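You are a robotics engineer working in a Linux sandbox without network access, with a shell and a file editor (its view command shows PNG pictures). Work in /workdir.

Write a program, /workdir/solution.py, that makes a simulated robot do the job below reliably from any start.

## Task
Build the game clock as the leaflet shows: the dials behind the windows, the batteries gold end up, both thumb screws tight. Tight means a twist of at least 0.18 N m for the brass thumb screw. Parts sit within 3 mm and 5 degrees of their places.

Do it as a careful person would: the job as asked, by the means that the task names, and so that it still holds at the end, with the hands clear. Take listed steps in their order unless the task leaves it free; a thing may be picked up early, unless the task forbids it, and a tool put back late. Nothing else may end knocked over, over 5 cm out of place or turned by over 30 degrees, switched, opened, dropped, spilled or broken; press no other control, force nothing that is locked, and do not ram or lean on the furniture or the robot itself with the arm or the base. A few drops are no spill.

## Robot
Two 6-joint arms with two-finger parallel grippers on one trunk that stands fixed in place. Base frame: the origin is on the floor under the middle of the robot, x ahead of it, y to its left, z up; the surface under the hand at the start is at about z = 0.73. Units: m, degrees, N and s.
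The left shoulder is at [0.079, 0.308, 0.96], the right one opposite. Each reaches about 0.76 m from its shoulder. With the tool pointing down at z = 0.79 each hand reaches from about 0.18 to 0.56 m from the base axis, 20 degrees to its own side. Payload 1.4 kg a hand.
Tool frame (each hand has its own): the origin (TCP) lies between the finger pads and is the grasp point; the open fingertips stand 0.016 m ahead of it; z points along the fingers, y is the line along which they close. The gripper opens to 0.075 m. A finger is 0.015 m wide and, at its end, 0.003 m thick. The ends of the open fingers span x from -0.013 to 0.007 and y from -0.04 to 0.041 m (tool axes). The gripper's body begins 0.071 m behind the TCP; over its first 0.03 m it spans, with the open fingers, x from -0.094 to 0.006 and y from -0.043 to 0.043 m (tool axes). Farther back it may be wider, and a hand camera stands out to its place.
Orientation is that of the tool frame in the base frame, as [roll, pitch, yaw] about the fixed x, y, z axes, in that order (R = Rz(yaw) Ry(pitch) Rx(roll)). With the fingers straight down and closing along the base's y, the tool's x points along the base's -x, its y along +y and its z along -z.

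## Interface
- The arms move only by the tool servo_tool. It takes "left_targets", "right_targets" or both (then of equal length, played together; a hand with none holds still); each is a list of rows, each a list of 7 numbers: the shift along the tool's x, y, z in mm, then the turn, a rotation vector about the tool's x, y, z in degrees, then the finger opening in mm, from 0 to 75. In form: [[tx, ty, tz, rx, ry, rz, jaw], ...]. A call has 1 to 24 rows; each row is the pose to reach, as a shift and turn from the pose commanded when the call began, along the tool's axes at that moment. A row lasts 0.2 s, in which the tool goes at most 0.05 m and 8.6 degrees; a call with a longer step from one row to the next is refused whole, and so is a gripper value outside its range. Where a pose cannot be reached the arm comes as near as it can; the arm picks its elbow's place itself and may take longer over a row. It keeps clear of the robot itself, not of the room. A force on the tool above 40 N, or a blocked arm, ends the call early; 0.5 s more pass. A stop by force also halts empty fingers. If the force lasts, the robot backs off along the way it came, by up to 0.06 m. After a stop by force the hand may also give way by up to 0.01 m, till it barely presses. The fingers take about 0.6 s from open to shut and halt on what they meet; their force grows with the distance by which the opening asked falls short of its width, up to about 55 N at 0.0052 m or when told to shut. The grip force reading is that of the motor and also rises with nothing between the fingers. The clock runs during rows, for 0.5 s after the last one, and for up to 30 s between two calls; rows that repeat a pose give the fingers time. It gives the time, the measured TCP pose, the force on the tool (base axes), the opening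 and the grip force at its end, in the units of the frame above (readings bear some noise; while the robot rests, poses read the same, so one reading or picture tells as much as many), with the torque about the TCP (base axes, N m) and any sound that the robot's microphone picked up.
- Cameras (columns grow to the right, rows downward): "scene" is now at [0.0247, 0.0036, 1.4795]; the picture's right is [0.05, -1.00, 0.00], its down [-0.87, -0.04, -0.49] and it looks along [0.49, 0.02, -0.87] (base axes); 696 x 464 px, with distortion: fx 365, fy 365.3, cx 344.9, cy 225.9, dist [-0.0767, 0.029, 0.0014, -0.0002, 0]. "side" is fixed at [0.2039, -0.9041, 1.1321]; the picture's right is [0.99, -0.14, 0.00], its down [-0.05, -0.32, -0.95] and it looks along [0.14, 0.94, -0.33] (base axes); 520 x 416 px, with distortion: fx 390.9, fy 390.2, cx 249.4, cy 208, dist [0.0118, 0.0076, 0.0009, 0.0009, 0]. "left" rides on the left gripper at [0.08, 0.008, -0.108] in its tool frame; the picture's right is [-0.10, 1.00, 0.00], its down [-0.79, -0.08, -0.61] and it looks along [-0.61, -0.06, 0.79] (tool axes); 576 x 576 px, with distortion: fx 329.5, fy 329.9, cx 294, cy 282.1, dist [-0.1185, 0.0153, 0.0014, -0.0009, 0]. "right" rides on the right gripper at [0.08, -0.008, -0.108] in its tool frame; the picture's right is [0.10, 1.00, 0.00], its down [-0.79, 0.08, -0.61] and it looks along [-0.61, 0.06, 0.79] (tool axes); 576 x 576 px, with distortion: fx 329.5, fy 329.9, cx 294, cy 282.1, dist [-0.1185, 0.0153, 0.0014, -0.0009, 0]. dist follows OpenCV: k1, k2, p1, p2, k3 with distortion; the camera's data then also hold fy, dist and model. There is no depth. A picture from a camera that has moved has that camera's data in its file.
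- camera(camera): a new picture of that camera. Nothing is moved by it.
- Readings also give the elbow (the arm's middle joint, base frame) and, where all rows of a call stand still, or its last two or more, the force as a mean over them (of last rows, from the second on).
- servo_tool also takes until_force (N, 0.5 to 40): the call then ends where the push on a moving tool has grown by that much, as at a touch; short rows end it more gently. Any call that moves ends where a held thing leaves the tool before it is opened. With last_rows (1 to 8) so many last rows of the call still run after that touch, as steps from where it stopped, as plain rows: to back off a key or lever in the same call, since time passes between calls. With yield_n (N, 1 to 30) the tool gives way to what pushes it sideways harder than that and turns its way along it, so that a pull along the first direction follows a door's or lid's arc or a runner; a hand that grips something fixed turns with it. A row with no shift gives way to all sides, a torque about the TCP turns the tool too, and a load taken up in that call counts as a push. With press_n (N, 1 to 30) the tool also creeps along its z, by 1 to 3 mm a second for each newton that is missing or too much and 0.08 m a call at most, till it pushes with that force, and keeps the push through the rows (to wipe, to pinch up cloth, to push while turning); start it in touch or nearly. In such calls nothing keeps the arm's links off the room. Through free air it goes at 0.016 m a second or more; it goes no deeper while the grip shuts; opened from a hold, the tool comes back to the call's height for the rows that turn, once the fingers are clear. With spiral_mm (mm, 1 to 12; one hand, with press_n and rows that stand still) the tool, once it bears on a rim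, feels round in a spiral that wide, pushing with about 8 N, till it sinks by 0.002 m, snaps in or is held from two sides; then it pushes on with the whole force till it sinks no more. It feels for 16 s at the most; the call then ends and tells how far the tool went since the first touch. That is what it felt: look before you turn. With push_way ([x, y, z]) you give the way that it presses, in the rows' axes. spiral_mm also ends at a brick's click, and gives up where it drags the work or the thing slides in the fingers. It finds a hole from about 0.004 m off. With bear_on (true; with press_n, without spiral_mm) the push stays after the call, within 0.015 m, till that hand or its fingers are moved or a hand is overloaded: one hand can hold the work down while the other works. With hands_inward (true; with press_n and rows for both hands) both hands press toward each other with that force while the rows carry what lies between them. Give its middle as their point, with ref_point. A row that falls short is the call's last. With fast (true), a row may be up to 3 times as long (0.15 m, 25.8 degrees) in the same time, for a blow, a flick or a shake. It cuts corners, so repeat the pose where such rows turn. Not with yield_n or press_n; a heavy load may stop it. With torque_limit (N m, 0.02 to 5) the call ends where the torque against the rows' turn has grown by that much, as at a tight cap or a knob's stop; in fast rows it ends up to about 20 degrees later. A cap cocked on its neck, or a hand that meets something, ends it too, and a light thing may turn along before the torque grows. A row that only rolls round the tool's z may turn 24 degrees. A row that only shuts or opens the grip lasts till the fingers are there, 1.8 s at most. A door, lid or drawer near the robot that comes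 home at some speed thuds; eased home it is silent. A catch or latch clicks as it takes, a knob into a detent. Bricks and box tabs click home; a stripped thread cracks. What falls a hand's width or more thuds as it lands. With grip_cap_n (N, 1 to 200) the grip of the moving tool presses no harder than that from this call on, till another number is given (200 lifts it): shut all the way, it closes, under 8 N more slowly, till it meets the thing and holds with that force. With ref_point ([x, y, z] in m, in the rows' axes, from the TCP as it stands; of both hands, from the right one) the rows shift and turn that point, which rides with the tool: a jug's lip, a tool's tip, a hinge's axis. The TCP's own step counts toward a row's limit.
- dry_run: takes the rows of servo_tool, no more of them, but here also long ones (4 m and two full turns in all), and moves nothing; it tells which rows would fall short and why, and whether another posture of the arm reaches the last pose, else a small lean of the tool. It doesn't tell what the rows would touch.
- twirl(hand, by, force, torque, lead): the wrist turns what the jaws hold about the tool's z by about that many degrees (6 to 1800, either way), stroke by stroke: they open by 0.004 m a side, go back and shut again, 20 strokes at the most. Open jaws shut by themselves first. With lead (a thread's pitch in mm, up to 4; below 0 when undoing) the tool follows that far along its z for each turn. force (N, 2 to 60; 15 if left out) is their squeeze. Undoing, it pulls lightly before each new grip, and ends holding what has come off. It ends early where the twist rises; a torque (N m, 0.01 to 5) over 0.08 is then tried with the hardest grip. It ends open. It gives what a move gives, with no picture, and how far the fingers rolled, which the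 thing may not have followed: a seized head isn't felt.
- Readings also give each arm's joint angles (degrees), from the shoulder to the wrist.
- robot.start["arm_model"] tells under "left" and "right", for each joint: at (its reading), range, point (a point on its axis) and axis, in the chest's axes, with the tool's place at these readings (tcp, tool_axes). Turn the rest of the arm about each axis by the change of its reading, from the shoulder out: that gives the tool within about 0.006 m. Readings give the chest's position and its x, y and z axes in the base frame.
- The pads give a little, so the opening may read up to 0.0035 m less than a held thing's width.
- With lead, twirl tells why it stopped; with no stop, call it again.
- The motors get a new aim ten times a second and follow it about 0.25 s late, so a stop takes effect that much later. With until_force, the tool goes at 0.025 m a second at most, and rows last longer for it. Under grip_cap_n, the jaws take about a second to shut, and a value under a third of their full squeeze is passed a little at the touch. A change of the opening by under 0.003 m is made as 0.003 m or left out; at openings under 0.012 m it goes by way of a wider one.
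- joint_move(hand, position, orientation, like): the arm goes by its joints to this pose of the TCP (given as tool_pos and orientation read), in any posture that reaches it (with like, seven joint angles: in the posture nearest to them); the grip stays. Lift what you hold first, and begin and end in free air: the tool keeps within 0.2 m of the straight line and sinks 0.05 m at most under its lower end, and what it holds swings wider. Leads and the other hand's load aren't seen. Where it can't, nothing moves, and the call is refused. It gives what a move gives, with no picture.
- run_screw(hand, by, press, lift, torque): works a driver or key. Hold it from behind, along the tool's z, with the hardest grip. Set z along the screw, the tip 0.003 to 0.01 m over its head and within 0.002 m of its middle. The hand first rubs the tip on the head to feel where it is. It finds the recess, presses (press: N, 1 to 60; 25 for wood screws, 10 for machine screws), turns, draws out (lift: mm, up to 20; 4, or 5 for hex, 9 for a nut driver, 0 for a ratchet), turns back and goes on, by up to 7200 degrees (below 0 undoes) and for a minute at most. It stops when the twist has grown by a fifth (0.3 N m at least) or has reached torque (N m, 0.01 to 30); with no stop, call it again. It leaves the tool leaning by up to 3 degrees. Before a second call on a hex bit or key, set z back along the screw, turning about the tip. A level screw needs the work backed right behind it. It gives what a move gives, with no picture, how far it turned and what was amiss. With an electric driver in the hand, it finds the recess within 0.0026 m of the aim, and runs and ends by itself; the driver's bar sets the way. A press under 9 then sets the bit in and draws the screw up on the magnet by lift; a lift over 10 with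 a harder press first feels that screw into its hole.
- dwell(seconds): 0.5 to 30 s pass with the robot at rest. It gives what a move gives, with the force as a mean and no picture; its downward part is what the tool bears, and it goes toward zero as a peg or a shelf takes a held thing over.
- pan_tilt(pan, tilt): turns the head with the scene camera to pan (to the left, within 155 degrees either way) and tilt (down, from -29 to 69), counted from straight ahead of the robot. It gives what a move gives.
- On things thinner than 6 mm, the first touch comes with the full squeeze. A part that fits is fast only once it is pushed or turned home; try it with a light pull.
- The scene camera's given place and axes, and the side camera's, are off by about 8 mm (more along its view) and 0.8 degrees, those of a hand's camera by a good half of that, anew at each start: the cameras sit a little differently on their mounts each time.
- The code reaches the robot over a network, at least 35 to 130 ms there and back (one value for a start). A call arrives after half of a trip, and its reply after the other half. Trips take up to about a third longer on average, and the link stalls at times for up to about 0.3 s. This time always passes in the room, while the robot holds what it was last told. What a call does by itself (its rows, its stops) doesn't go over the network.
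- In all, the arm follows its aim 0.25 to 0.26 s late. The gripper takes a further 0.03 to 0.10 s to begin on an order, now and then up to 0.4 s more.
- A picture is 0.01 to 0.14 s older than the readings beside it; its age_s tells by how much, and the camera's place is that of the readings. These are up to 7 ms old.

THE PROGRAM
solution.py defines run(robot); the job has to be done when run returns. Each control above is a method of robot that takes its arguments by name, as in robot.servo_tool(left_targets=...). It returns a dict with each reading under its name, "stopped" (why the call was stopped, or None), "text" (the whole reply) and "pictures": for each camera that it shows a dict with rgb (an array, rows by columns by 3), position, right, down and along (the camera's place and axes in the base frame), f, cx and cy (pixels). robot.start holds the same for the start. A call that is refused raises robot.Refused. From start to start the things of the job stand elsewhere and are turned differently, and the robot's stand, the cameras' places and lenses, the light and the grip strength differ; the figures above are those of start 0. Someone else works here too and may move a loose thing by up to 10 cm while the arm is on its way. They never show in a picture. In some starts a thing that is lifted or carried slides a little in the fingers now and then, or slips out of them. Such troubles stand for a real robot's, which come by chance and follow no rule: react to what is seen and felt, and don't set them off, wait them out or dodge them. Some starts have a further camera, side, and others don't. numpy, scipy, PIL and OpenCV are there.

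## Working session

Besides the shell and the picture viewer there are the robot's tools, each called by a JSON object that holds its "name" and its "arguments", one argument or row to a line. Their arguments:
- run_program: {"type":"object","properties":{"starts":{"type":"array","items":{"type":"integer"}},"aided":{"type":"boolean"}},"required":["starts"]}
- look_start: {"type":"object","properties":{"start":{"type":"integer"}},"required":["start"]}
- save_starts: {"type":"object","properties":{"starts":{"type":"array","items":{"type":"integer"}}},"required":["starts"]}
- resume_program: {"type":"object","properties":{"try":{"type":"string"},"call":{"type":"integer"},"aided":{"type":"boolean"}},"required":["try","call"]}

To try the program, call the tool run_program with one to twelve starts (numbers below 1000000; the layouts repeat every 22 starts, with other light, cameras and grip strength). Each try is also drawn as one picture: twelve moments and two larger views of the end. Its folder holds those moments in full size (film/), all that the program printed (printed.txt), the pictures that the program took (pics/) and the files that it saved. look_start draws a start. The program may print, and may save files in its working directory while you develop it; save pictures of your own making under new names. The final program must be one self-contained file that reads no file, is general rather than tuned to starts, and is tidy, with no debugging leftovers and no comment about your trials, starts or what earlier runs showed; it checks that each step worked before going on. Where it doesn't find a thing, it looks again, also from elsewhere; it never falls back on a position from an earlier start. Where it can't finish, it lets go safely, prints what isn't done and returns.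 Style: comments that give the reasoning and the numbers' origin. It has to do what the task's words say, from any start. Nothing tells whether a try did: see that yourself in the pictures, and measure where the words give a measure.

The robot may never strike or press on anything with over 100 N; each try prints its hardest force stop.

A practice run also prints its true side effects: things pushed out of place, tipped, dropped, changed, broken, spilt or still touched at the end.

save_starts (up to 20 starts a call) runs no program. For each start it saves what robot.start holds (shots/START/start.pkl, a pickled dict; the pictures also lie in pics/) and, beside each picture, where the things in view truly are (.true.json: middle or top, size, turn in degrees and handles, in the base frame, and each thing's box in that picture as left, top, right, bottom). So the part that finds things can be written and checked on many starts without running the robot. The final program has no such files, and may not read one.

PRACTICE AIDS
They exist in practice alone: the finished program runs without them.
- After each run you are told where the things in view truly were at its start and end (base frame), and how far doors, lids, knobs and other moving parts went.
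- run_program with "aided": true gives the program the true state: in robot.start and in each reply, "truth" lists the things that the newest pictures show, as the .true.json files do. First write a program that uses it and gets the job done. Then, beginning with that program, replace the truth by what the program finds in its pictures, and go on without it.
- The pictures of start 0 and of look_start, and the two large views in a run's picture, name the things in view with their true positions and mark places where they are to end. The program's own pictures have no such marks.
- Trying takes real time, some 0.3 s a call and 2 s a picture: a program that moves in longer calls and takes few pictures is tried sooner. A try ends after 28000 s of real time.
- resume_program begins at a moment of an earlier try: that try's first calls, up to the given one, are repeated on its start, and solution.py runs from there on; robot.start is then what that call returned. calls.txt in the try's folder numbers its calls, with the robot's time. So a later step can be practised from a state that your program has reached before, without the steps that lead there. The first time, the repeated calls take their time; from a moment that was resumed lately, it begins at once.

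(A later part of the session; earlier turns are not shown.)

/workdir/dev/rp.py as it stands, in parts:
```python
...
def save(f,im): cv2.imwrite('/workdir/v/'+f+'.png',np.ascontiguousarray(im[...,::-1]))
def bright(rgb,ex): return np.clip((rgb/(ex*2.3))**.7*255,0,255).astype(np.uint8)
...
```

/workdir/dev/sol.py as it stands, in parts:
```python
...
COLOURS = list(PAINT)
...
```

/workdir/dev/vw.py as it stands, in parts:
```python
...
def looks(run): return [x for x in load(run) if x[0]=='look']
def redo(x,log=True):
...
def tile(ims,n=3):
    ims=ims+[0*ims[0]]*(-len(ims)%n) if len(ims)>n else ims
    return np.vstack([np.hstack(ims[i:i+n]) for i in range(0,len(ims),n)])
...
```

```bash
cd /workdir; cat src/50_world.py
```

```text
# ---------------------------------------------------------------------------------- world

class Thing:
    """A part or a holder. Its pose counts from its parent: the base, an arm's tool or a thing."""

    def __init__(self, kind, slot, local):
        self.kind, self.shape, self.slots = kind, SHAPES[kind], slice(slot, slot + 6)
        self.local, self.parent = local, None
        self.belief = 0  # grows with each sighting, falls when it is missed in plain view
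        self.facing = 0  # evidence that it is not turned end for end
        self.seen = -1  # the number of the last picture that showed it
        self.hidden = False  # the last picture could not tell
        self.play = None  # how it may have slid in the fingers or stuck above its seat (covariance)
        self.jarred = False  # it has met something since it last showed in the fingers
        self.failures = []  # poses of the tool in which it could not be gripped
        self.speed, self.track = np.zeros(3), None  # if it rolls; and when and where it showed

    def pose(self):
        if self.parent is None:
            return self.local
        return (self.parent.tool() if isinstance(self.parent, Arm) else self.parent.pose()) @ self.local

    def ahead(self, seconds):
        return shifted(self.pose(), self.speed * seconds)

    def time_it(self, time):
        """Finds its speed from two sightings. A round part on its side may wander on for minutes."""
        T = self.pose()
        if self.parent or self.kind not in ROUND or abs(T[2, 2]) > 0.15:
            self.speed, self.track = np.zeros(3), None
        elif self.track is None or time > self.track[0] + 30 or T[:3, 2] @ self.track[1][:3, 2] < 0.9:
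            self.track = time, T
        elif time > self.track[0] + 4:
            way = (self.middle() - apply(self.track[1], self.shape.middle)) * (1, 1, 0)
            self.speed, self.track = way / (time - self.track[0]) * (norm(way) > 5 * MM), (time, T)

    def place(self, parent, T):
        self.parent, self.local, self.play = parent, np.eye(4), None
        self.speed = self.speed * (parent is None)
        self.local = inv(self.pose()) @ T

    def root(self):
        """The arm that carries it, by itself or on something else; None if it stands."""
        return self.parent.root() if isinstance(self.parent, Thing) else self.parent

    def middle(self):
        return apply(self.pose(), self.shape.middle)


class Fit:
    """A shape fitted to a picture, with its pose in the camera; see View.align and View.check."""

    def __init__(self, *results):
        self.motion, self.matrix, self.vector, self.support, self.marks = results[:5]
        self.agree, self.spill, self.share = results[5:]
        self.pose, self.score, self.end_on = None, None, False


# Scores of fits run up to 1: one that needs no second thought, one that will do for a new
# thing, and one that will do for a thing where it was expected.
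SURE, FRESH, GOOD = 0.8, 0.72, 0.62
UNIQUE = ("case", "closed case", "top", "pane holder")
MOVED = 0.13  # someone may move a thing by 10 cm; a first guess at it is good to 3 cm


class World:
    """All that is known: a Kalman filter over the arms' errors and the things' poses."""
    ROOM = 40  # things, with some to spare for false ones

    def __init__(self, start):
        self.arms = [Arm("left", 0, start), Arm("right", 36, start)]
        self.things, self.pictures, self.time = [], 0, start["time_s"]
        self.case = None  # the one that is built on, once that is settled
        self.sought = set(SHAPES) - {"closed case"}  # the kinds that may lie on the table
        self.astray = set()  # the kinds that are missed, and may have fallen anywhere
        self.excused = []  # things that were just missed in a picture, but then found in their place
        self.P = block_diag(*[arm.prior()[1] for arm in self.arms], np.zeros((6 * self.ROOM,) * 2))
        self.ground, self.rng = Ground(self.arms), np.random.default_rng(0)

    # -- the filter

    def sway(self, owner, camera=False):
        """The motion of a tool, a camera or a thing, in base axes, for each error."""
        M = np.zeros((6, len(self.P)))
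        if isinstance(owner, Arm):
            M[:, owner.slots] = owner.sway(camera)
        elif owner is not None:
            M = self.sway(owner.parent)
            M[:, owner.slots] += adjoint(owner.pose())
        return M

    def update(self, H, matrix, vector, noise=0):
        """Takes in information (matrix, vector) on the motion H @ errors, plus some noise."""
        PH = self.P @ H.T
        gain = PH @ np.linalg.inv(np.eye(len(H)) + matrix @ (H @ PH + noise))
        change = gain @ vector
        self.P -= gain @ matrix @ PH.T
        self.P = (self.P + self.P.T) / 2
        for arm in self.arms:
            arm.errors += change[arm.slots].reshape(6, 6)
        for thing in self.things:
            thing.local = thing.local @ nudge(change[thing.slots])

    def moved(self, arm, travel):
        """Forgets an arm's drift after so much joint travel; it holds for about 30 degrees."""
        keep = np.exp(-travel / (30 * DEG))
        drift = np.arange(18, 24) + arm.slots.start
        arm.errors[3] *= keep
        self.P[drift] *= keep
        self.P[:, drift] *= keep
        self.P[drift, drift] += (1 - keep ** 2) * Arm.DOUBT[18:24] ** 2

    def tick(self, time):
        """Lets things roll on, for half a minute after they last showed."""
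        for thing in self.children(None):
            if thing.speed.any() and self.time < thing.track[0] + 30:
                thing.local = thing.ahead(time - self.time)
                self.unsettle(thing, spread((1, 1, 0), (0, 0, 1)) * (time - self.time))
        self.time = time

    def doubt(self, thing, covariance, frame=None):
        """A covariance of motions in this frame, or about a thing's middle, in the thing's axes."""
        A = adjoint(inv(thing.pose()) @ (pose(p=thing.middle()) if frame is None else frame))
        return A @ covariance @ A.T

    def unsettle(self, thing, covariance, frame=None):
        self.P[thing.slots, thing.slots] += self.doubt(thing, covariance, frame)

    def attach(self, thing, parent):
        """Gives a thing a new parent where it is, and carries the errors over."""
        T = thing.pose()
        H = adjoint(inv(T)) @ (self.sway(thing) - self.sway(parent))
        self.P[thing.slots] = H @ self.P
        self.P[:, thing.slots] = self.P @ H.T
        thing.place(parent, T)

    def reset(self, thing, T, covariance, parent=None, frame=None):
        """Starts a thing's estimate anew at pose T."""
        thing.place(parent, T)
        self.P[thing.slots] = self.P[:, thing.slots] = 0
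        self.unsettle(thing, covariance, frame)

    def add(self, kind, T, covariance, parent=None):
        used = {thing.slots.start for thing in self.things}
        thing = Thing(kind, min(set(range(72, len(self.P), 6)) - used), T)
        self.things.append(thing)
        self.reset(thing, T, covariance, parent)
        return thing

    def forget(self, thing):
        for child in self.children(thing):
            self.forget(child)
        self.things = [other for other in self.things if other is not thing]

    def children(self, parent):
        return [thing for thing in self.things if thing.parent is parent]

    def named(self, *kinds):
        return sorted((t for t in self.things if t.kind in kinds), key=lambda t: -t.belief)

    def obstacles(self, *without):
        """(shape, pose) of everything that is not in a hand."""
        return [(t.shape, t.pose()) for t in self.things if t.root() not in without + tuple(self.arms)
                and t not in without and t.parent not in without]

    # -- pictures

    def scene(self, arm, *without):
        """What can hide something from an arm's camera, in that camera's axes."""
        back = inv(arm.camera())
        return [(t.shape, back @ t.pose()) for t in self.things
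                if t.kind != "pane" and t not in without and (t.parent or t) not in without]

    def other_arm(self, arm):
        """The pixels that the other arm covers in this arm's picture."""
        other = next(a for a in self.arms if a is not arm)
        frames = other.frames()
        centres, radii = arm_spheres(frames)
        seen = apply(inv(arm.camera()), np.vstack([apply(frames[-1], hand_points(other.width)), centres]))
        mask, pixels = np.zeros(arm.lens.size[::-1], np.uint8), arm.lens.project(seen)
        sizes = (np.r_[HAND_RADII, radii] + 3 * MM) * arm.lens.f[0] / np.maximum(seen[:, 2], 0.02)
        for pixel, size in zip(pixels[seen[:, 2] > 0.02], sizes[seen[:, 2] > 0.02]):
            cv2.circle(mask, pixel.round().astype(int).tolist(), int(size) + 1, 1, -1)
        return mask > 0

    def gauge(self, arm, view):
        """Finds the camera's place on its mount from the fingertips, when table is behind them."""
        T = inv(arm.eye())
        if sum(abs(width - arm.width) < 0.02 for width in arm.gauged) >= 2 or self.children(arm):
            return
        pixels = arm.lens.project(apply(T, arm.finger_marks(T)[0]))
        behind = lookup(view.colours, pixels[:, None] + grid((-20, 0, 20), (-25, -10)))
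        if np.mean(behind == COLOURS.index("table")) < 0.65 or \
                np.mean(np.isin(behind, (COLOURS.index("table"), COLOURS.index("dark")))) < 0.97:
            return
        H = adjoint(inv(arm.tool())) @ (self.sway(arm) - self.sway(arm, True))
        found = view.align(arm.finger_marks, T, H @ self.P @ H.T + spread(0.05, 0.02), self.rng)
        if found and found[3] > 0.8:
            # Blur makes the thin tips look thicker, so their distance is not taken from this.
            along = np.r_[0.03 * unit(FINGER[0, 0] * Z - arm.eye()[:3, 3]), 0, 0, 0]
            self.update(H, *found[1:3], np.outer(along, along))
            arm.gauged.append(arm.width)

    def match(self, arm, view, shape, T, prior, others, certain=False, riders=()):
        """Fits a shape near pose T (base frame) to a picture. None if the picture can't tell.

        Unless it is certain what the thing is, more of its colour beside it speaks against it.
        If it is certain, a close view of a corner is as good as a far view of most of it.
        riders: the things that sit in it, which hide some of it wherever it is.
        """
        def beside(at):
            return others + [(t.shape, at @ t.local) for t in riders if t.kind != "pane"]

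        T = inv(arm.camera()) @ T
        found = view.align(lambda at: view.marks(shape, at, beside(at)), T, prior, self.rng)
        if found is None:
            return None
        fit = Fit(*found, *view.check(shape, T @ nudge(found[0]), beside(T @ nudge(found[0]))))
        fit.pose = T @ nudge(fit.motion)
        if (rim := shape.end_rim(inv(fit.pose)[:3, 3])) is not None:
            # A rim by itself tells in which direction it lies (to 0.7 px), and no more.
            way = rim - inv(fit.pose)[:3, 3]
            H = adjoint(inv(pose(swing(Z, way), rim)))[:2] * arm.lens.f[0] / (0.7 * norm(way))
            fit.matrix, fit.vector, fit.end_on = H.T @ H, H.T @ H @ fit.motion, True
        fit.share = max(fit.share, min(fit.marks / 200, 0.7) * (certain and shape.radius > 0.1))
        fit.score = fit.support - 2 * max(fit.spill - 0.02, 0) * (not certain) - max(0.55 - fit.agree, 0)
        fit.score -= max(fit.motion @ np.linalg.solve(prior, fit.motion) - 20, 0) / 40
        here, there = self.stems(arm, view, shape, arm.camera() @ fit.pose)
        fit.dev = here, there  # DEV
        fit.score += 0.15 * here - 0.4 * max(there - here, 0)
        return fit

    def stems(self, arm, view, shape, T):
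        """How plainly a lying part's stem shows where it should, and on the head's other side."""
        if not level_stem(shape, T):
            return 0, 0
        return [view.stem(shape, inv(arm.camera()) @ way) for way in (T, end_for_end(shape, T))]

    def relation(self, arm, thing):
        """The motion of a thing against an arm's camera, in its own axes, for each error."""
        return adjoint(inv(thing.pose())) @ (self.sway(thing) - self.sway(arm, True))

    def sight(self, arm, view, thing, extra=0):
        H = self.relation(arm, thing)
        certain = thing.parent is not None or thing is self.case or thing.belief > 2
        fit = self.match(arm, view, thing.shape, thing.pose(), H @ self.P @ H.T + spread(0.05, 0.02) + extra,
                         self.scene(arm, thing), certain, self.children(thing))
        self.note(arm, view, thing.kind, fit, "old")  # DEV
        return fit

    def second_sight(self, arm, view, thing):
        """Seeks a thing that fits badly farther off, as far as its play goes. In free air a held
        thing only slides; it takes a push to swing it round."""
        fit = self.sight(arm, view, thing)
        if fit and fit.score <= SURE and thing.play is not None:
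            wider = self.sight(arm, view, thing, thing.play)
            if not (wider and wider.share > 0.3 and wider.score > max(fit.score + 0.1, GOOD)):
                suspect = thing.parent is arm and thing.jarred and fit.score < GOOD
                wider = suspect and self.swung(arm, view, thing, fit.score + 0.2)
            if wider:
                self.P[thing.slots, thing.slots] += thing.play
                return wider
        return fit

    def swung(self, arm, view, thing, least):
        """Finds a thing that has swung round between the pads, if it fits at least so well.

        Brass mirrors the wood and never fits well there, so it is the stem that has to show.
        """
        local, stemmed = thing.local, thing.shape in STEMMED
        best = max(least, 0.5 if thing.kind == "screw" else FRESH), None, local
        for angle in np.array([18, -18, 36, -36, 54, -54, 72, -72]) * DEG:
            thing.local = pose(about(Y, angle), PAD * Z) @ pose(p=-PAD * Z) @ local
            fit = self.sight(arm, view, thing, thing.play)
            if fit and fit.share > 0.5 and fit.score > best[0] and not fit.end_on and (
                    not stemmed or view.stem(thing.shape, fit.pose) > 0.3):
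                best = fit.score, fit, thing.local
        thing.local = best[2]
        return best[1]

    def accept(self, arm, thing, fit):
        """Takes in a fit's edges, unless they contradict what has been learnt since it began."""
        H, now = self.relation(arm, thing), gap(thing.pose(), arm.camera() @ fit.pose)
        vector = fit.vector + fit.matrix @ (now - fit.motion)
        prior = H @ self.P @ H.T + spread(0.05, 0.02)
        motion = np.linalg.solve(fit.matrix + np.linalg.inv(prior), vector)
        if motion @ np.linalg.solve(prior, motion) + (motion - now) @ fit.matrix @ (motion - now) > 40:
            return False
        # All edges of a thing may be off alike, by half a pixel; that tells on a small, far one.
        way, radius = thing.middle() - arm.camera()[:3, 3], thing.shape.radius
        bias = 0.5 * norm(way) / arm.lens.f[0] * np.r_[1, 1, norm(way) / radius, [1 / radius] * 3]
        noise = self.doubt(thing, np.diag(bias ** 2), pose(swing(Z, way), thing.middle()))
        self.update(H, fit.matrix, vector, noise * (thing.parent is None))
        thing.seen, thing.belief = self.pictures, min(thing.belief + 1, 4)
        return True

    def turn_over(self, arm, view, case):
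        """The case fits its outline either way round; its windows and wells tell which is right."""
        others = self.scene(arm, case)
        for sign, turned in ((1, np.eye(4)), (-1, HALF_TURN)):
            T = inv(arm.camera()) @ case.pose() @ turned
            points, across, step, plain = view.marks(case.shape, T, others)
            x, y, z = points.T / MM
            # The windows' rims, and the wells and the edge of the block that they are in.
            own = (y < -36.5) | (np.abs(z - 74) < 0.5) & (y > 5) & (y < 28) & (np.abs(x) > 12)
            if own.any():
                pixels, normals, _ = view.slopes(T, points[own], across[own])
                strength = view.crossings(pixels, normals, step[own], plain[own], 1.5)[1].max(1)
                case.facing += sign * np.sum(strength - 0.25) / 20
        if case.facing < 0:
            case.facing *= -1
            self.flip(case)

    def slacks(self, kind, T, view, blob):
        """The doubts about a new thing's pose, each with its handicap. It lies flat on the
        table, or else it leans or stands on another thing that it touches."""
        tilt = 2 if kind == "screw" else 0.3 if kind in ROUND else 0.1
        yield 0, spread((30, 30, 0.15 + tilt / 5), (tilt, tilt, 10))
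        points = apply(T, SHAPES[kind].body)
        beside = lookup(view.labels, blob[::len(blob) // 300 + 1, None] + grid((-4, 4), (-4, 4)))
        if kind in PINCHES and kind != "case" and (np.mean(beside == COLOURS.index("pine")) > 0.03 or any(
                t.shape.distance(apply(inv(t.pose()), points)).min() < 3 * MM
                for t in self.children(None) if t.kind != kind and t.shape.radius > 0.04)):
            yield 0.12, spread((30, 30, 6), (12, 12, 10))

    def unexplained(self, arm, view, margin=3):
        """A picture's labels without the things that are known to be there."""
        labels = view.labels.copy()
        for thing in self.things:
            if thing.kind != "pane" and (thing.seen == self.pictures or thing.root() or thing.hidden):
                labels[view.outline(thing.shape, inv(arm.camera()) @ thing.pose(), margin)] = UNSEEN
        return labels

    def blobs(self, arm, labels, colour, level=0.03):
        """The pixels of each patch of a colour that has a part's size at this level above the table."""
        mask = cv2.morphologyEx((labels == COLOURS.index(colour)).astype(np.uint8), cv2.MORPH_OPEN, np.ones((2, 2)))
        count, blobs, boxes, _ = cv2.connectedComponentsWithStats(mask)
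        for i in 1 + np.argsort(-boxes[1:count, 4])[:10]:
            left, top, width, height, area = boxes[i]
            window = np.s_[max(top - 6, 0):top + height + 6, max(left - 6, 0):left + width + 6]
            inside = (blobs[window] == i).astype(np.uint8)
            rim = labels[window][cv2.dilate(inside, np.ones((11, 11))) > cv2.dilate(inside, np.ones((5, 5)))]
            # Pictures of the parts on the leaflet have white all round; a tab has its movement.
            ground = np.isin(rim, [COLOURS.index(c) for c in ("table", "dark")[:1 + (colour == "red")]])
            blob = np.argwhere(inside)[:, ::-1] + (window[1].start, window[0].start)
            way = arm.camera()[:3, :3] @ arm.lens.rays(blob.mean(0))[0]
            depth = (TABLE + level - arm.camera()[2, 3]) / min(way[2], -1e-3)
            size = area * (depth / arm.lens.f[0] / MM) ** 2
            if area >= 14 and ground.mean() > 0.12 and depth * norm(way) < 0.75 and \
                    SIZES[colour][0] < size < SIZES[colour][1]:
                yield blob

    def discover(self, arm, view, colour, doubtful):
        """Tries the kinds that this colour stands for on each blob that nothing explains.

        doubtful: the fits of known things that were only fair; a new guess has to beat them.
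        """
        kinds = [kind for kind in SIGNS[colour] if kind in self.sought]
        labels = self.unexplained(arm, view)
        for blob in self.blobs(arm, labels, colour) if kinds else ():
            if np.mean(lookup(labels, blob) == UNSEEN) > 0.5:
                continue
            # The usual way of lying comes first, unless another fits clearly better.
            guesses = sorted(((score * (0.85 if n else 1), T, kind, n)
                              for kind in kinds for n, rest in enumerate(RESTING[kind])
                              for score, T in view.guess(kind, rest, colour, blob, labels, arm.camera(), self.rng)),
                             key=lambda guess: -guess[0])
            best = None
            for score, T, kind, lie in guesses[:4]:
                if score < max(0.3 * len(blob), 0.7 * guesses[0][0]):
                    break
                shape = SHAPES[kind]
                if np.diff(self.stems(arm, view, shape, T)) > 0.5:
                    T = end_for_end(shape, T)
                rivals = [t for t in self.children(None) if t.seen < self.pictures and t.kind in SIGNS[colour]
                          and norm(t.middle() - apply(T, shape.middle)) <
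                          (MOVED * (t.kind == kind) if t is self.case else 0.025 + 0.3 * shape.radius)]
                riders = self.children(self.case) if self.case in rivals else []
                if riders and T[:3, 0] @ self.case.pose()[:3, 0] < 0:
                    T = T @ HALF_TURN
                for handicap, slack in self.slacks(kind, T, view, blob):
                    fit = self.match(arm, view, shape, T, self.pinned(arm, shape, T, slack),
                                     self.scene(arm, *rivals), riders=riders)
                    self.note(arm, view, kind, fit, f"new{lie} {handicap}")  # DEV
                    if fit and fit.share > (0.75 if colour == "pine" else 0.4) and \
                            not self.collides(shape, arm.camera() @ fit.pose):
                        fit.score -= handicap + 0.08 * (lie > 0) + 0.3 * max(0.9 - fit.share, 0)
                        fit.score -= 0.2 * (fit.end_on and bool(rivals))
                        if best is None or fit.score > best[0].score:
                            best = fit, kind, T, slack, rivals
            if best and best[0].score > max([FRESH] + [doubtful[t].score + 0.05 for t in best[4] if t in doubtful]):
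                thing = self.admit(arm, *best)
                labels[view.outline(thing.shape, inv(arm.camera()) @ thing.pose(), 3)] = UNSEEN

    def discover_stray(self, arm, view, kind, doubtful):
        """Seeks a fallen part in any pose, on or against anything: wherever its colours show
        in the picture, but not in a drawing of all that is known.

        A part that may not be in its seat is left out of the drawing; then the better fit wins.
        """
        shape, camera = SHAPES[kind], arm.camera()
        unsure = next((t for t in doubtful if t.kind == kind and t.parent is self.case and t.belief <= 2
                       and t.seen < self.pictures and not t.hidden), None)
        scene = self.scene(arm, unsure)
        ticks = [np.arange(1, n, 3) for n in arm.lens.size[::-1]]
        rays = arm.lens.rays(grid(*ticks)[:, ::-1])
        depth, drawn, _ = cast(scene, rays)
        depth = np.minimum(depth, (camera[2, 3] - TABLE) / np.maximum(-rays @ camera[2, :3], 1e-3))
        depth, drawn = (a.reshape(len(ticks[0]), -1).repeat(3, 0).repeat(3, 1) for a in (depth, drawn))
        own = np.flatnonzero(AGREE[np.unique(shape.tint)].max(0) > 0.5)
        labels = np.where((drawn > 0) & ~np.isin(view.labels, [*own, UNSEEN]), np.uint8(0), view.labels)
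        for label in own:
            expected = (AGREE[drawn, label] > 0.5) | ~AGREE.any(1)[drawn]
            labels[(labels == label) & (cv2.dilate(expected.astype(np.uint8), np.ones((9, 9))) > 0)] = UNSEEN
        colour, slack = next(c for c in SIGNS if kind in SIGNS[c]), spread(4, 12)
        for blob in list(self.blobs(arm, labels, colour, 0.07))[:3]:
            fits = []
            poses = camera @ view.tumble(kind, colour, blob, labels, depth, self.rng)
            for T in poses[self.ground.at(self.ground.inside, apply(poses, shape.middle)) >= 0]:
                fit = self.match(arm, view, shape, T, self.pinned(arm, shape, T, slack), scene)
                self.note(arm, view, kind, fit, "stray")  # DEV
                rivals = [unsure] if unsure and norm(unsure.middle() - apply(T, shape.middle)) < 0.03 else []
                if fit and fit.share > 0.6 and not fit.end_on and not self.collides(shape, camera @ fit.pose) and \
                        fit.score > max([FRESH] + [doubtful[t].score + 0.1 for t in rivals]):
                    fits.append((fit, kind, T, slack, rivals))
            if fits:
                self.admit(arm, *max(fits, key=lambda found: found[0].score))
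                return

    def pinned(self, arm, shape, T, slack):
        """The doubt about a guess, in its own axes: its blob fixes it across the line of sight."""
        middle, slots = apply(T, shape.middle), np.s_[arm.slots, arm.slots]
        A, H = adjoint(inv(T) @ pose(p=middle)), adjoint(inv(T)) @ arm.sway(True)
        sideways = adjoint(inv(pose(swing(Z, middle - arm.camera()[:3, 3]), middle)) @ T)[:2]
        sideways /= 2 * MM + 0.04 * shape.radius
        return np.linalg.inv(np.linalg.inv(A @ slack @ A.T + H @ self.P[slots] @ H.T) + sideways.T @ sideways)

    def collides(self, shape, T):
        inner = apply(T, shape.skin - shape.normal * 3 * MM)
        return any(np.mean(t.shape.distance(apply(inv(t.pose()), inner)) < 0) > 0.15
                   for t in self.things if t.seen == self.pictures)

    def admit(self, arm, fit, kind, T, slack, rivals):
        """Takes in a new sighting. If that kind is missed near by, it is the same thing, moved."""
        gone = [t for t in self.children(None) if t.seen < self.pictures and t.kind == kind and
                (kind in UNIQUE or not t.hidden) and norm(t.middle() - apply(T, SHAPES[kind].middle)) < MOVED]
        thing = next((t for t in rivals + gone if t.kind == kind), None)
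        if thing is None:
            if len(self.things) > self.ROOM - 3:
                self.forget(min(self.children(None), key=lambda t: t.belief))
            thing = self.add(kind, T, slack)
            if kind == "pane holder" and "pane" in self.sought:
                # The pane stands 15 mm deep in the slot, which leaves it a little play.
                self.add("pane", shifted(T, 5 * MM * Z), spread((0.6, 0.6, 0.1), (0.8, 0.8, 0.2)), thing)
        else:
            backward = T[:3, 0] @ thing.pose()[:3, 0] < 0
            self.reset(thing, T, slack)
        self.accept(arm, thing, fit)
        if thing in rivals + gone and backward and kind in UNIQUE:
            self.flip(thing)
        for rival in rivals:
            if rival is not thing:
                self.forget(rival)
        return thing

    def flip(self, thing):
        """Turns a thing's estimate end for end."""
        A = adjoint(HALF_TURN)
        thing.local = thing.local @ HALF_TURN
        self.P[thing.slots] = A @ self.P[thing.slots]
        self.P[:, thing.slots] = self.P[:, thing.slots] @ A.T

    def digest(self, arm, picture):
        """Takes in a picture of an arm's camera, made where the arm now stands."""
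        self.pictures += 1
        view = View(picture, arm.lens)
        self.gauge(arm, view)
        view.hide(arm.mask(arm.width, 3 if arm.gauged else 18) | self.other_arm(arm))
        if self.case and not self.case.root():
            # The work on the case pushes it about.
            self.case.play = self.doubt(self.case, spread((6, 6, 0), (0, 0, 3)))
        # What shows whole and plainly fixes the camera first; the rest is then sought closely.
        doubtful = {}
        for first in (True, False):
            for thing in sorted(self.things, key=lambda t: (t.kind == "pane", -t.shape.radius)):
                if thing.seen < self.pictures and (first or thing in doubtful):
                    fit = self.sight(arm, view, thing) if first else self.second_sight(arm, view, thing)
                    thing.hidden = fit is None or fit.share < 0.5
                    if fit:
                        # The case is not left in doubt, as the parts in it are sought from it.
                        plain = fit.share > (0.75 if first else 0.15) and fit.score > SURE
                        plain |= not first and thing is self.case and fit.share > 0.4 and fit.score > GOOD
                        if not (plain and self.accept(arm, thing, fit)):
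                            doubtful[thing] = fit
        for colour in SIGNS:
            self.discover(arm, view, colour, doubtful)
        for kind in sorted(self.astray):
            self.discover_stray(arm, view, kind, doubtful)
        for thing, fit in doubtful.items():
            if thing in self.things and thing.seen < self.pictures:
                if fit.share > 0.4 and fit.score > GOOD:
                    self.accept(arm, thing, fit)
                elif fit.share > 0.6 and fit.agree < 0.2 and fit.support < 0.65 and thing not in self.excused and (
                        not isinstance(thing.parent, Thing) or thing.parent.seen == self.pictures):
                    thing.belief = max(thing.belief - 2, 0)
        for thing in self.named("case"):
            if thing.seen == self.pictures and not self.children(thing):
                self.turn_over(arm, view, thing)
        for thing in self.children(None):
            if thing.belief <= 0 and thing is not self.case:
                self.forget(thing)
            elif thing.seen == self.pictures:
                thing.time_it(self.time)
        self.ground.record(self.unexplained(arm, view, 5), arm.lens, arm.camera(),
                           [t for t in self.children(None) if t.seen == self.pictures])
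        return view

    def note(self, *a):  # DEV
        pass  # DEV
```

```bash
cd /workdir/dev; ls ../runs | tail -30; ASTRAY=rocker timeout 300 python vw.py 060_start11 2 3 4 5 6 7 8 9 10 q 2>&1 | tail -20
```

```text
058_start242
058_start243
058_start244
058_start245
058_start246
058_start247
058_start248
058_start249
058_start250
058_start251
058_start252
058_start253
059_start11
059_start121
059_start143
059_start187
059_start209
059_start231
059_start253
059_start33
059_start55
060_start11
060_start121
060_start143
060_start187
060_start231
060_start253
060_start33
060_start55
060_start77
26 looks
look 2
look 3
look 4
look 5
look 6
look 7
look 8
look 9
look 10
```

View /workdir/v/a.png

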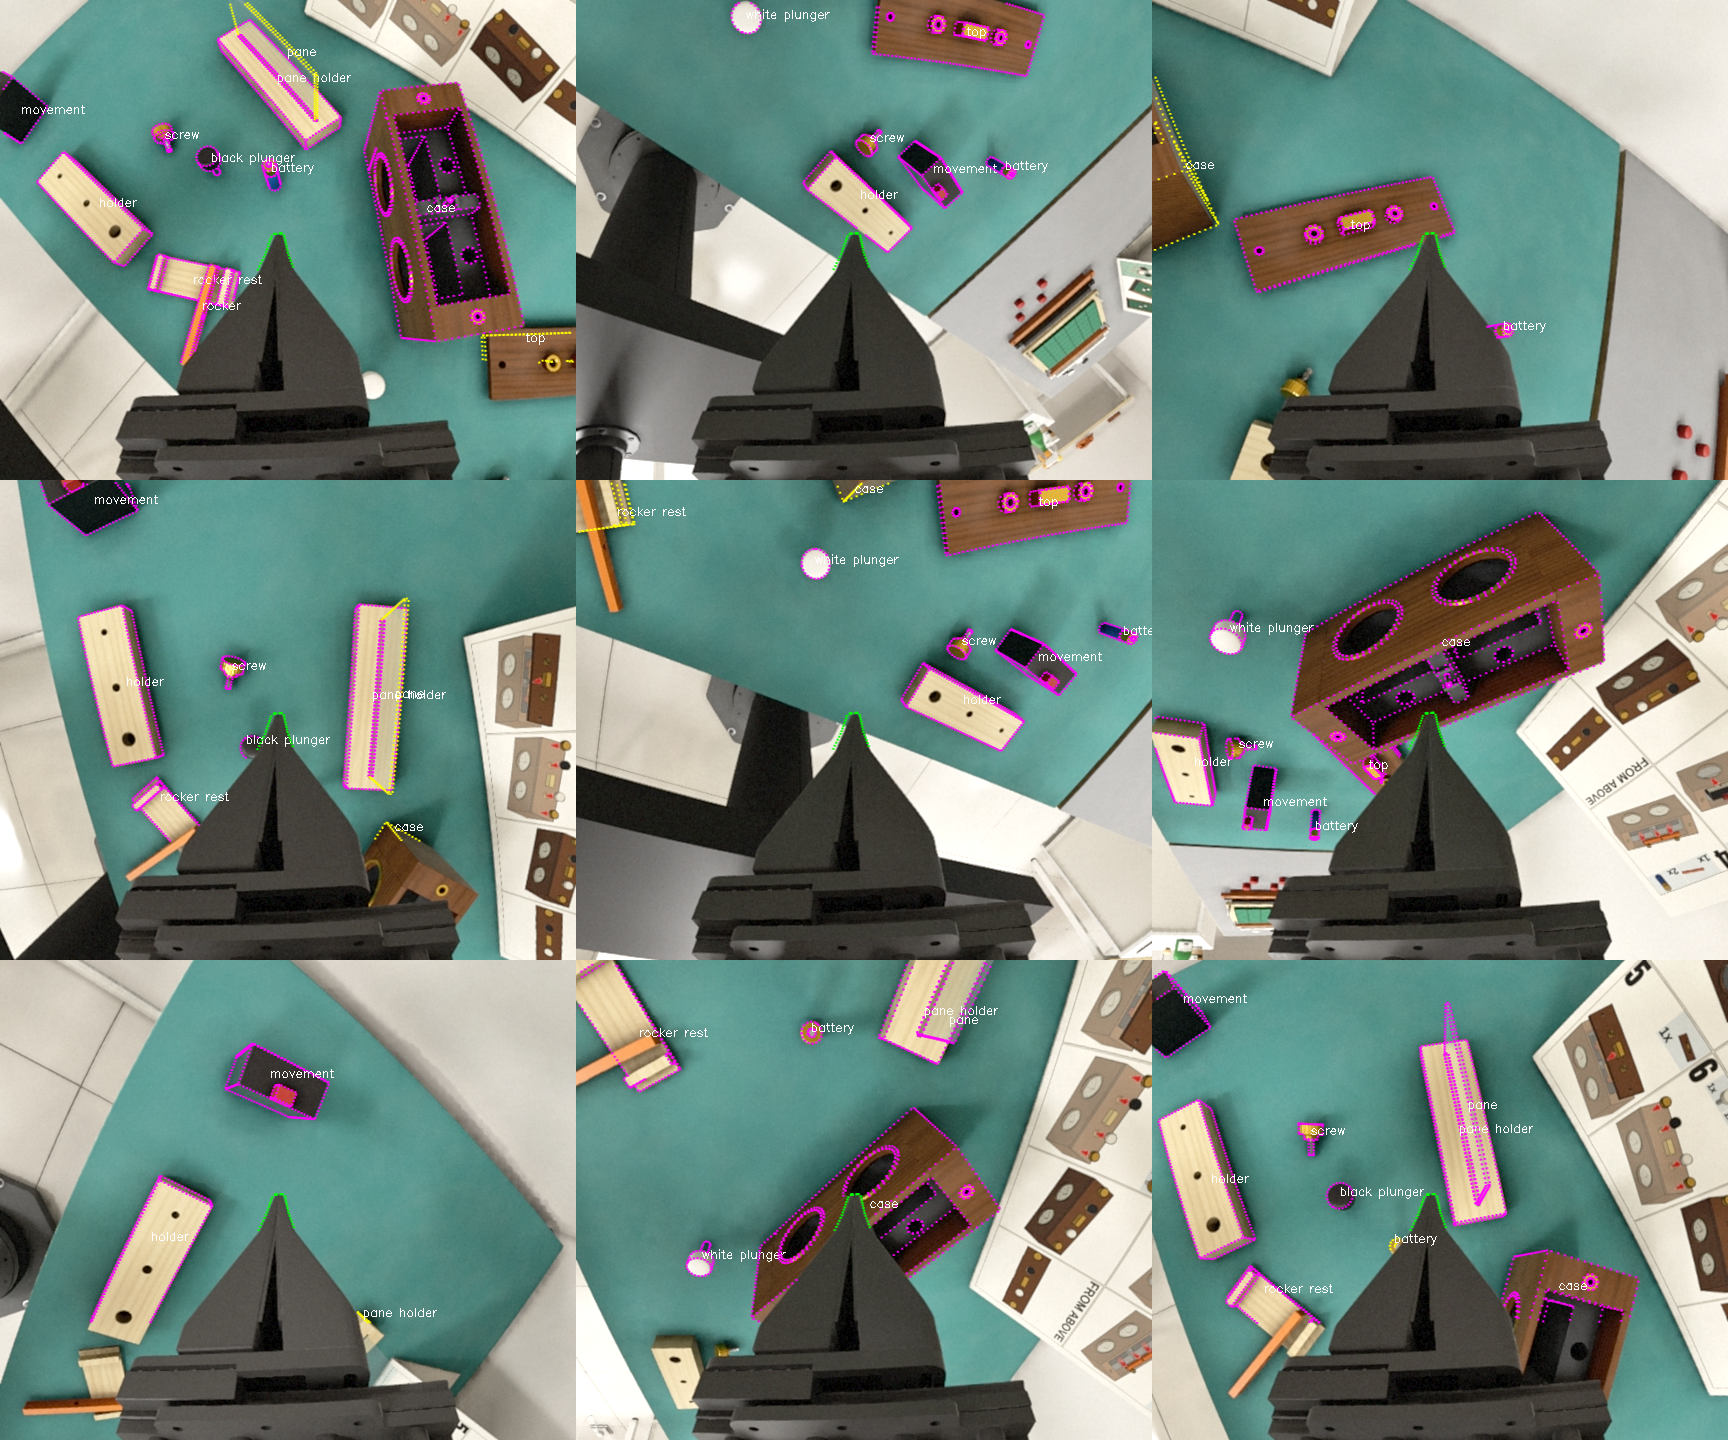

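```bash
cd /workdir/dev; ASTRAY=rocker timeout 300 python vw.py 060_start11 $(seq 2 25) 2>&1 | grep -E "look|rocker (new|stray|old)" | cut -c1-170; sed -n 1,40p ../runs/060_start11/printed.txt | cut -c1-200
```

```text
26 looks
look 2
     rocker new0 0 sc 0.24 sup 0.24 ag 0.57 sp 0.00 sh 0.74 st 0.0/0.0 [ 0.03 -1.2  -0.06 -0.   -0.01 -1.05]
     rocker new0 0.12 sc 0.07 sup 0.16 ag 0.46 sp 0.00 sh 0.73 st 0.0/0.0 [-2.23  4.23 -3.86 15.81  2.2   2.74]
     rocker new1 0 sc 0.58 sup 0.58 ag 0.78 sp 0.00 sh 0.72 st 0.0/0.0 [ 4.38 -0.03 -1.66 -0.02 -1.93 -0.  ]
     rocker new1 0.12 sc 0.48 sup 0.48 ag 0.83 sp 0.00 sh 0.70 st 0.0/0.0 [ 4.68  4.19 -3.2  -3.16 -2.44 -2.02]
     rocker stray sc 0.97 sup 0.97 ag 0.84 sp 0.00 sh 0.92 st 0.0/0.0 [ 0.27 -0.77 -2.42  9.71 -2.36  7.66]
     rocker stray sc 0.51 sup 0.51 ag 0.70 sp 0.00 sh 0.92 st 0.0/0.0 [2.06 0.36 4.55 2.09 5.02 0.67]
     rocker stray sc 0.93 sup 0.93 ag 0.85 sp 0.00 sh 0.93 st 0.0/0.0 [ -2.83  -2.81   2.69 -18.15   0.03  -0.06]
look 3
look 4
look 5
look 6
     rocker new0 0 sc 0.14 sup 0.20 ag 0.64 sp 0.05 sh 0.75 st 0.0/0.0 [-2.74  3.42 -0.24  0.02 -0.01 -4.48]
     rocker new0 0.12 sc 0.03 sup 0.32 ag 0.30 sp 0.04 sh 0.75 st 0.0/0.0 [ -0.61  -3.03  -1.05 -25.92   0.62  -6.85]
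     rocker stray sc 0.58 sup 0.58 ag 0.76 sp 0.00 sh 0.90 st 0.0/0.0 [ 0.17  0.29 -0.12  7.8  -4.46  7.47]
     rocker stray sc 0.63 sup 0.63 ag 0.78 sp 0.00 sh 0.92 st 0.0/0.0 [-1.48 -0.38  0.26  0.58 -0.17  2.22]
     rocker stray sc 0.53 sup 0.53 ag 0.75 sp 0.00 sh 0.91 st 0.0/0.0 [-0.65  1.26 -2.25  3.17 -8.67 -0.09]
look 7
look 8
look 9
look 10
look 11
look 12
look 13
look 14
look 15
look 16
look 17
look 18
look 19
look 20
     rocker new0 0 sc 0.38 sup 0.38 ag 0.67 sp 0.00 sh 0.59 st 0.0/0.0 [-5.69  0.17 -0.1   0.    0.01 -2.27]
     rocker new0 0.12 sc 0.12 sup 0.18 ag 0.48 sp 0.00 sh 0.54 st 0.0/0.0 [ 0.12 -0.71 -1.92 -1.13 -4.07 -4.34]
     rocker new1 0 sc 0.39 sup 0.39 ag 0.71 sp 0.00 sh 0.50 st 0.0/0.0 [-2.22  0.   -2.31 -0.01  1.19 -0.  ]
     rocker new1 0.12 sc 0.39 sup 0.39 ag 0.74 sp 0.00 sh 0.48 st 0.0/0.0 [-0.92  1.46 -3.53 -2.21 -1.1  -3.41]
     rocker stray sc 0.60 sup 0.60 ag 0.73 sp 0.00 sh 0.85 st 0.0/0.0 [  4.46   3.65   2.09  -3.39   5.37 -10.18]
     rocker stray sc 0.50 sup 0.50 ag 0.71 sp 0.00 sh 0.91 st 0.0/0.0 [ 0.4  -2.64 -0.47 -9.15  0.19 -1.35]
     rocker stray sc 0.72 sup 0.72 ag 0.74 sp 0.00 sh 0.86 st 0.0/0.0 [ -5.57  -4.8   -1.75   0.35  10.09 -15.37]
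look 21
look 22
look 23
look 24
look 25
1x The rocker is lost
```

```bash
cd /workdir; grep -n -A22 "def resting\|^RESTING" src/35_parts.py | head -80; grep -n -B1 -A8 '"rocker"' src/35_parts.py | head -90; grep -n -A48 "def guess" src/40_vision.py
```

```text
105:def resting(kind, lie):
106-    """The pose of a part that lies so on z = 0, with its middle over the origin."""
107-    shape, R = SHAPES[kind], about(Y, lie[1] * DEG) @ about(X, lie[0] * DEG)
108-    lowest = (shape.body @ R[2]).min() if any(lie) else 0
109-    return pose(R, -(R @ shape.middle) * (1, 1, 0) - lowest * Z)
110-
111-
112:RESTING = {kind: [resting(kind, lie) for lie in LIES.get(kind, [(0, 0)])] for kind in SHAPES}
113-
114-# The least and the most that a blob of such a colour covers (square mm).
115-SIZES = {"wood": (3000, 90000), "pine": (1200, 50000), "red": (40, 900), "orange": (300, 4000),
116-         "blue": (30, 1800), "brass": (120, 1600), "white": (180, 1800), "dark": (180, 1800)}
43-    "battery": [rod("blue", 6.8, (0, 34.7)), rod("brass", 6.8, (34.7, 48.7)), rod("white", 2.6, (48.7, 50))],
44:    "rocker": [box("orange", (-55, 55), (-6.1, 6.1), (0, 8)), disc("hole", 2.2, 8), disc("hole", 2.2, 0)],
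45-    "top": [box("wood", (-108, 108), (-36, 36), (6, 12.4))] + fittings(12.4)
46-    + both(lambda s: [box("wood", (s * 72, s * 80), (-28, 28), (0, 6))]),
47-    "black plunger": plunger("dark"),
48-    "white plunger": plunger("white"),
49-    "screw": [rod("brass", 11.8, (21, 31)), rod("brass", 6.7, (16, 21)), rod("thread", 2.4, (0, 16))],
50-    "holder": [box("pine", (-80, 80), (-25, 25), (0, 22))],
51-    "rocker rest": [box("pine", (-50, 50), (-20, 20), (0, 2))]
52-    + both(lambda s: [box("pine", (s * 36, s * 44), (-20, 20), (2, 12))]),
--
63-SIGNS = {"wood": ("case", "closed case", "top"), "pine": ("pane holder", "holder", "rocker rest"),
64:         "red": ("movement",), "orange": ("rocker",), "blue": ("battery",), "brass": ("screw", "battery"),
65-         "white": ("white plunger",), "dark": ("black plunger",)}
66-
67-# How things can lie: turned about their x and y by so many degrees. A screw or a plunger on
68-# its side rests on its head like a wheel, or leans on that and on its tip.
69-LIES = {"movement": ((0, 0), (90, 0), (-90, 0), (0, 90), (0, -90)),
70:        "battery": ((0, 0), (90, 0)), "rocker": ((0, 0), (90, 0)),
71-        "black plunger": ((0, 0), (90, 0), (74, 0), (180, 0)), "white plunger": ((0, 0), (90, 0), (74, 0), (180, 0)),
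72-        "screw": ((66, 0), (90, 0), (180, 0))}
73-
74-
75-def alike(kind, T):
76-    """The poses in which a part at T is just the same."""
77-    if kind in ROUND:
78-        # Counted from the one whose y is level, the line along which a lying part is gripped.
--
80-        return level @ pose(about(Z, np.arange(24) * 15 * DEG))
81:    if kind == "rocker":
82-        over = pose(about(X, np.pi), 8 * MM * Z)
83-        return T @ np.array([np.eye(4), HALF_TURN, over, HALF_TURN @ over])
84-    return T @ np.array([np.eye(4), HALF_TURN][:1 + (kind in ("pane", "top"))])
85-
86-
87-def like(kind, T, wanted):
88-    """Of the poses that are like T, the one that is turned most nearly as the wanted one."""
89-    if kind in ROUND:
304:    def guess(self, kind, rest, colour, blob, labels, camera, rng):
305-        """The places and turns on the table at which a kind, lying so, best explains a blob:
306-        (score, pose) of the best, and of the best that is turned clearly otherwise."""
307-        shape, sign = SHAPES[kind], COLOURS.index(colour)
308-        key = apply(rest, shape.skin[shape.tint == sign].mean(0))
309-        way = camera[:3, :3] @ self.lens.rays(blob.mean(0))[0]
310-        spot = camera[:3, 3] + way * (TABLE + key[2] - camera[2, 3]) / min(way[2], -0.05)
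311-        size = np.r_[[0.25 * shape.skin[shape.tint == sign].std(0).max() + MM] * 2, 0.2]
312-        # Each eighth of a turn has its own search, so that no direction is lost early.
313-        sectors = 1 if kind in ROUND and abs(rest[2, 2]) > 0.99 else 8
314-        best = np.c_[np.tile(spot[:2], (sectors, 1)), np.arange(sectors) * np.pi / 4]
315-        for shrink in (1.8, 1.2, 0.7, 0.4, 0.2):
316-            tries = best[:, None] + rng.normal(0, size * shrink, (len(best), 14, 3)) * (np.arange(14) > 0)[:, None]
317-            poses = pose(about(Z, tries[..., 2]), tries * (1, 1, 0) + TABLE * Z) @ shifted(rest, -key * (1, 1, 0))
318-            score = self.match(shape, inv(camera) @ poses, labels)
319-            pick = np.arange(len(best)), score.argmax(1)
320-            best, poses, score = tries[pick], poses[pick], score[pick]
321-            if shrink == 1.2:
322-                best = best[np.argsort(-score)[:4]]
323-        first = score.argmax()
324-        period = 1 if kind in ROUND + ("movement", "case", "closed case") else 2
325-        turned = np.flatnonzero(np.cos(period * (best[:, 2] - best[first, 2])) < 0.8)
326-        return [(score[i], poses[i]) for i in [first, *turned[np.argsort(-score[turned])[:1]]]]
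327-
328-    def tumble(self, kind, colour, blob, labels, depth, rng):
329-        """The three poses, turned anyhow, in which a kind best explains a blob. Each is set back
330-        along its line of sight until it touches what lies behind it, at these depths."""
331-        shape, ray = SHAPES[kind], self.lens.rays(blob.mean(0))[0]
332-        coloured = shape.skin[shape.tint == COLOURS.index(colour)]
333-        turns = Rotation.from_quat(rng.normal(size=(400, 4))).as_matrix()[:, None]
334-        asides = np.zeros((400, 1, 3))
335-        for shrink, count in ((1, 12), (0.7, 8), (0.45, 5), (0.25, 3), (0.12, 3), (0, 3)):
336-            far = np.full(turns.shape[:2], lookup(depth, blob.mean(0)) - shape.radius)
337-            for _ in range(3):
338-                poses = pose(turns, far[..., None] * ray + asides - turns @ coloured.mean(0))
339-                seen = apply(poses, shape.body[::3])
340-                far += np.clip((lookup(depth, self.lens.project(seen)) - seen[..., 2]).min(-1), -0.03, 0.03)
341-            score = self.match(shape, poses, labels)
342-            order = np.argsort(-score.max(1))[:count]
343-            pick = order, score.argmax(1)[order]
344-            noise = rng.normal(0, shrink, (2, count, 24, 3)) * (np.arange(24) > 0)[:, None]
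345-            turns = turn(noise[0] * 18 * DEG) @ turns[pick][:, None]
346-            asides = asides[pick][:, None] + noise[1] * (4 * MM, 4 * MM, 0)
347-        return poses[pick]
```

```bash
cd /workdir; sed -n 1,135p src/40_vision.py
```

```text
# --------------------------------------------------------------------------------- vision

# Edges are sought in these mixtures of R, G and B; brightness counts little, since shadows
# change it too.
MIX = np.array([[1, -0.5, -0.5], [0, 0.87, -0.87], [0.2, 0.2, 0.2]], np.float32)
PAINT_MIX = np.array(list(PAINT.values())) @ MIX.T

# Typical looks of each colour in light, in shade and (brass) when it mirrors the table:
# log(R / G), log(B / G) and log(G / the table's G), each channel raised by 8 against noise.
LOOKS = {"table": ((-0.75, 0, 0), (-0.5, 0, 0.3), (-0.75, -0.03, -0.7), (-0.38, 0, 0.3)),
         "wood": ((0.5, -0.5, -0.6), (0.33, -0.3, -0.3), (0.5, -0.35, -1.3), (0.25, -0.3, -1.0)),
         "pine": ((0.08, -0.25, 0.6), (0.05, -0.35, -0.1), (0.05, -0.18, 0.7)),
         "brass": ((0.25, -1.2, 0.2), (0.2, -0.7, 0.5), (0.1, -1.2, -0.6), (-0.25, -0.9, -0.8),
                   (0.45, -0.95, -1.15)),
         "orange": ((0.75, -1.0, -0.2), (0.62, -0.55, 0.1)),
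         "red": ((1.25, -0.05, -0.7), (0.8, 0, -0.2)),
         "blue": ((-0.8, 0.8, -0.8), (-0.6, 0.5, -1.1)),
         "dark": ((0, 0.05, -0.9), (0, 0, -1.7), (-0.25, 0, -1.3), (-0.05, 0.03, -0.25)),
         "white": ((0, 0, 0.8), (-0.08, 0, 0.45), (0, 0.02, 0.25))}


def colour_table():
    """The nearest look for each cell of a grid over the three logarithms (16 steps a unit)."""
    looks = np.array(sum(LOOKS.values(), ()))
    names = np.array([COLOURS.index(name) for name in LOOKS for _ in LOOKS[name]], np.uint8)
    ticks = np.arange(-40, 40) / 16
    return np.array([names[norm((grid([red], ticks, ticks)[:, None] - looks) * (1, 1, 0.3)).argmin(1)]
                     for red in ticks]).reshape(80, 80, 80)


def agreement():
    """What a label (column) says for a surface of a colour (row): 1 for it, below 0 against."""
    table = np.full((len(COLOURS), UNSEEN + 1), -1.0, np.float32)
    table[:, COLOURS.index("table")], table[:, UNSEEN] = -1.5, 0
    np.fill_diagonal(table, 1)
    mistakes = {"wood": dict(dark=0, orange=0.3, brass=0, pine=-0.3), "pine": dict(white=0.3),
                "white": dict(pine=0, dark=-0.3), "orange": dict(wood=0, brass=0.3),
                "brass": dict(wood=0, pine=0, dark=0, orange=0.25), "blue": dict(dark=0),
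                "dark": dict(wood=-0.3, table=-0.5), "hole": dict(dark=1, wood=0),
                "thread": dict(white=2, dark=1, pine=1, brass=0)}
    for colour, labels in mistakes.items():
        table[COLOURS.index(colour), [COLOURS.index(label) for label in labels]] = list(labels.values())
    table[[COLOURS.index(colour) for colour in ("steel", "glass", "slot", "bezel", "stem")]] = 0
    # A polished stem mirrors the table when it stands, and the ceiling when it lies.
    table[COLOURS.index("stem"), [COLOURS.index(label) for label in ("white", "dark", "pine")]] = 1, 0.4, 0.4
    return table


LABELS, AGREE = colour_table(), agreement()


class Lens:
    """A camera's optics, and what its pictures have told of its colour cast and exposure."""
    casts, exposure = (), PAINT["table"][1]

    def __init__(self, picture):
        self.f = np.array([picture["f"], picture["fy"]])
        self.centre = np.array([picture["cx"], picture["cy"]])
        self.dist = np.array(picture["dist"], float)
        self.size = np.array(picture["rgb"].shape[1::-1])

    def project(self, points):
        """Pixels of points in the camera's axes; those behind it land far outside."""
        depth = np.maximum(points[..., 2], 5 * MM)
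        x, y = points[..., 0] / depth, points[..., 1] / depth
        k1, k2, p1, p2, k3 = self.dist
        r = np.minimum(x * x + y * y, 4)
        gain = 1 + r * (k1 + r * (k2 + r * k3))
        seen = np.stack([x * gain + 2 * p1 * x * y + p2 * (r + 2 * x * x),
                         y * gain + 2 * p2 * x * y + p1 * (r + 2 * y * y)], -1)
        return np.where(depth[..., None] > 5 * MM, np.clip(seen, -3, 3), -3) * self.f + self.centre

    def rays(self, pixels):
        K = np.array([[self.f[0], 0, self.centre[0]], [0, self.f[1], self.centre[1]], Z])
        flat = cv2.undistortPointsIter(np.asarray(pixels, float).reshape(-1, 1, 2), K, self.dist,
                                       None, None, (cv2.TERM_CRITERIA_COUNT, 15, 0))
        return np.c_[flat[:, 0], np.ones(len(flat))]


def lookup(image, pixels):
    """An image's values at pixels; its border stands for everything outside."""
    u = np.clip(pixels[..., 0] + 0.5, 0, image.shape[1] - 1).astype(int)
    v = np.clip(pixels[..., 1] + 0.5, 0, image.shape[0] - 1).astype(int)
    return image[v, u]


def cast(scene, rays):
    """Casts camera rays at (shape, pose) pairs; what they miss is taken for table."""
    depth, colour, face = np.full(len(rays), 9.0), np.zeros(len(rays), int), np.zeros(len(rays), int)
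    ways = unit(rays)
    for shape, T in scene:
        middle = apply(T, shape.middle)
        near = np.flatnonzero(norm(middle - ways * (ways @ middle)[:, None]) < shape.radius)
        if len(near):
            found = shape.cast(inv(T)[:3, 3], rays[near] @ T[:3, :3])
            first = found[0] < depth[near]
            depth[near[first]], colour[near[first]], face[near[first]] = (a[first] for a in found)
    return depth, colour, face


class View:
    """One picture, with its colours sorted out and the robot's own hand masked."""

    def __init__(self, picture, lens):
        self.lens = lens
        rgb = cv2.GaussianBlur(picture["rgb"].astype(np.float32), (0, 0), 0.7)
        # The grey gripper body fills the bottom middle of every picture: the white reference.
        height, width = rgb.shape[:2]
        grey = rgb[-height // 10:, 2 * width // 5:3 * width // 5].mean((0, 1))
        lens.casts += (grey / grey[1],)
        rgb /= np.median(lens.casts, 0)
        log = np.log(rgb + 8)
        red, blue = log[..., 0] - log[..., 1], log[..., 2] - log[..., 1]
        teal = rgb[::4, ::4, 1][(red[::4, ::4] < -0.45) & (np.abs(blue[::4, ::4]) < 0.2)]
        if len(teal) > 800:
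            lens.exposure = float(np.median(teal))
        self.exposure = lens.exposure  # DEV
        self.features = rgb @ MIX.T * np.float32(PAINT["table"][1] / lens.exposure)
        cells = (np.clip(a * 16 + 40.5, 0, 79).astype(np.uint8)
                 for a in (red, blue, log[..., 1] - np.float32(np.log(lens.exposure + 8))))
        self.light = cv2.dilate(self.features[..., 2], np.ones((5, 5)))
        self.colours = LABELS[tuple(cells)]
        self.labels = self.colours

    def hide(self, mask):
        self.labels = np.where(mask, np.uint8(UNSEEN), self.colours)

    def marks(self, shape, T, others):
        """The edges of a shape at pose T that should show, among the other things.

        Returns points on them, the direction across each and the step of colour that way. A
        crease within one colour has a step of unknown sign, and so has mirroring steel.
        """
        pixel = norm(apply(T, shape.middle)) / self.lens.f[0]
        piece, spot, way = shape.edges(inv(T)[:3, 3], pixel * np.clip(shape.radius / pixel / 25, 3, 8))
```

```bash
cd /workdir/dev; cat > t14.py <<'E'
from vw import *
import sys
run=sys.argv[1];L=looks(run);ims=[]
pal=np.random.default_rng(1).integers(0,255,(40,3)).astype(np.uint8)
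names={'table':(0,120,120),'wood':(100,50,20),'pine':(240,220,160),'orange':(255,120,0),'brass':(255,255,0),'red':(255,0,0),'white':(255,255,255),'dark':(30,30,30),'blue':(0,0,255)}
for n,c in names.items(): pal[COLOURS.index(n)]=c
print(COLOURS)
for i in sys.argv[2:]:
    w,a,v,p=redo(L[int(i)],False)
    im=np.hstack([bright(p['rgb'],v.exposure),pal[np.minimum(v.labels,39)]])
    ims.append(cv2.resize(im[:480],None,fx=.75,fy=.75))
    print(i,(v.labels==COLOURS.index('orange')).sum())
save('a',tile(ims,2))
E
python t14.py 060_start11 5 10 11 12 13 14 15 16
```

```text
['table', 'wood', 'pine', 'brass', 'orange', 'red', 'blue', 'dark', 'white', 'hole', 'steel', 'thread', 'slot', 'glass', 'bezel', 'stem']
5 32
10 108
11 0
12 0
13 731
14 11
15 5
16 5
```

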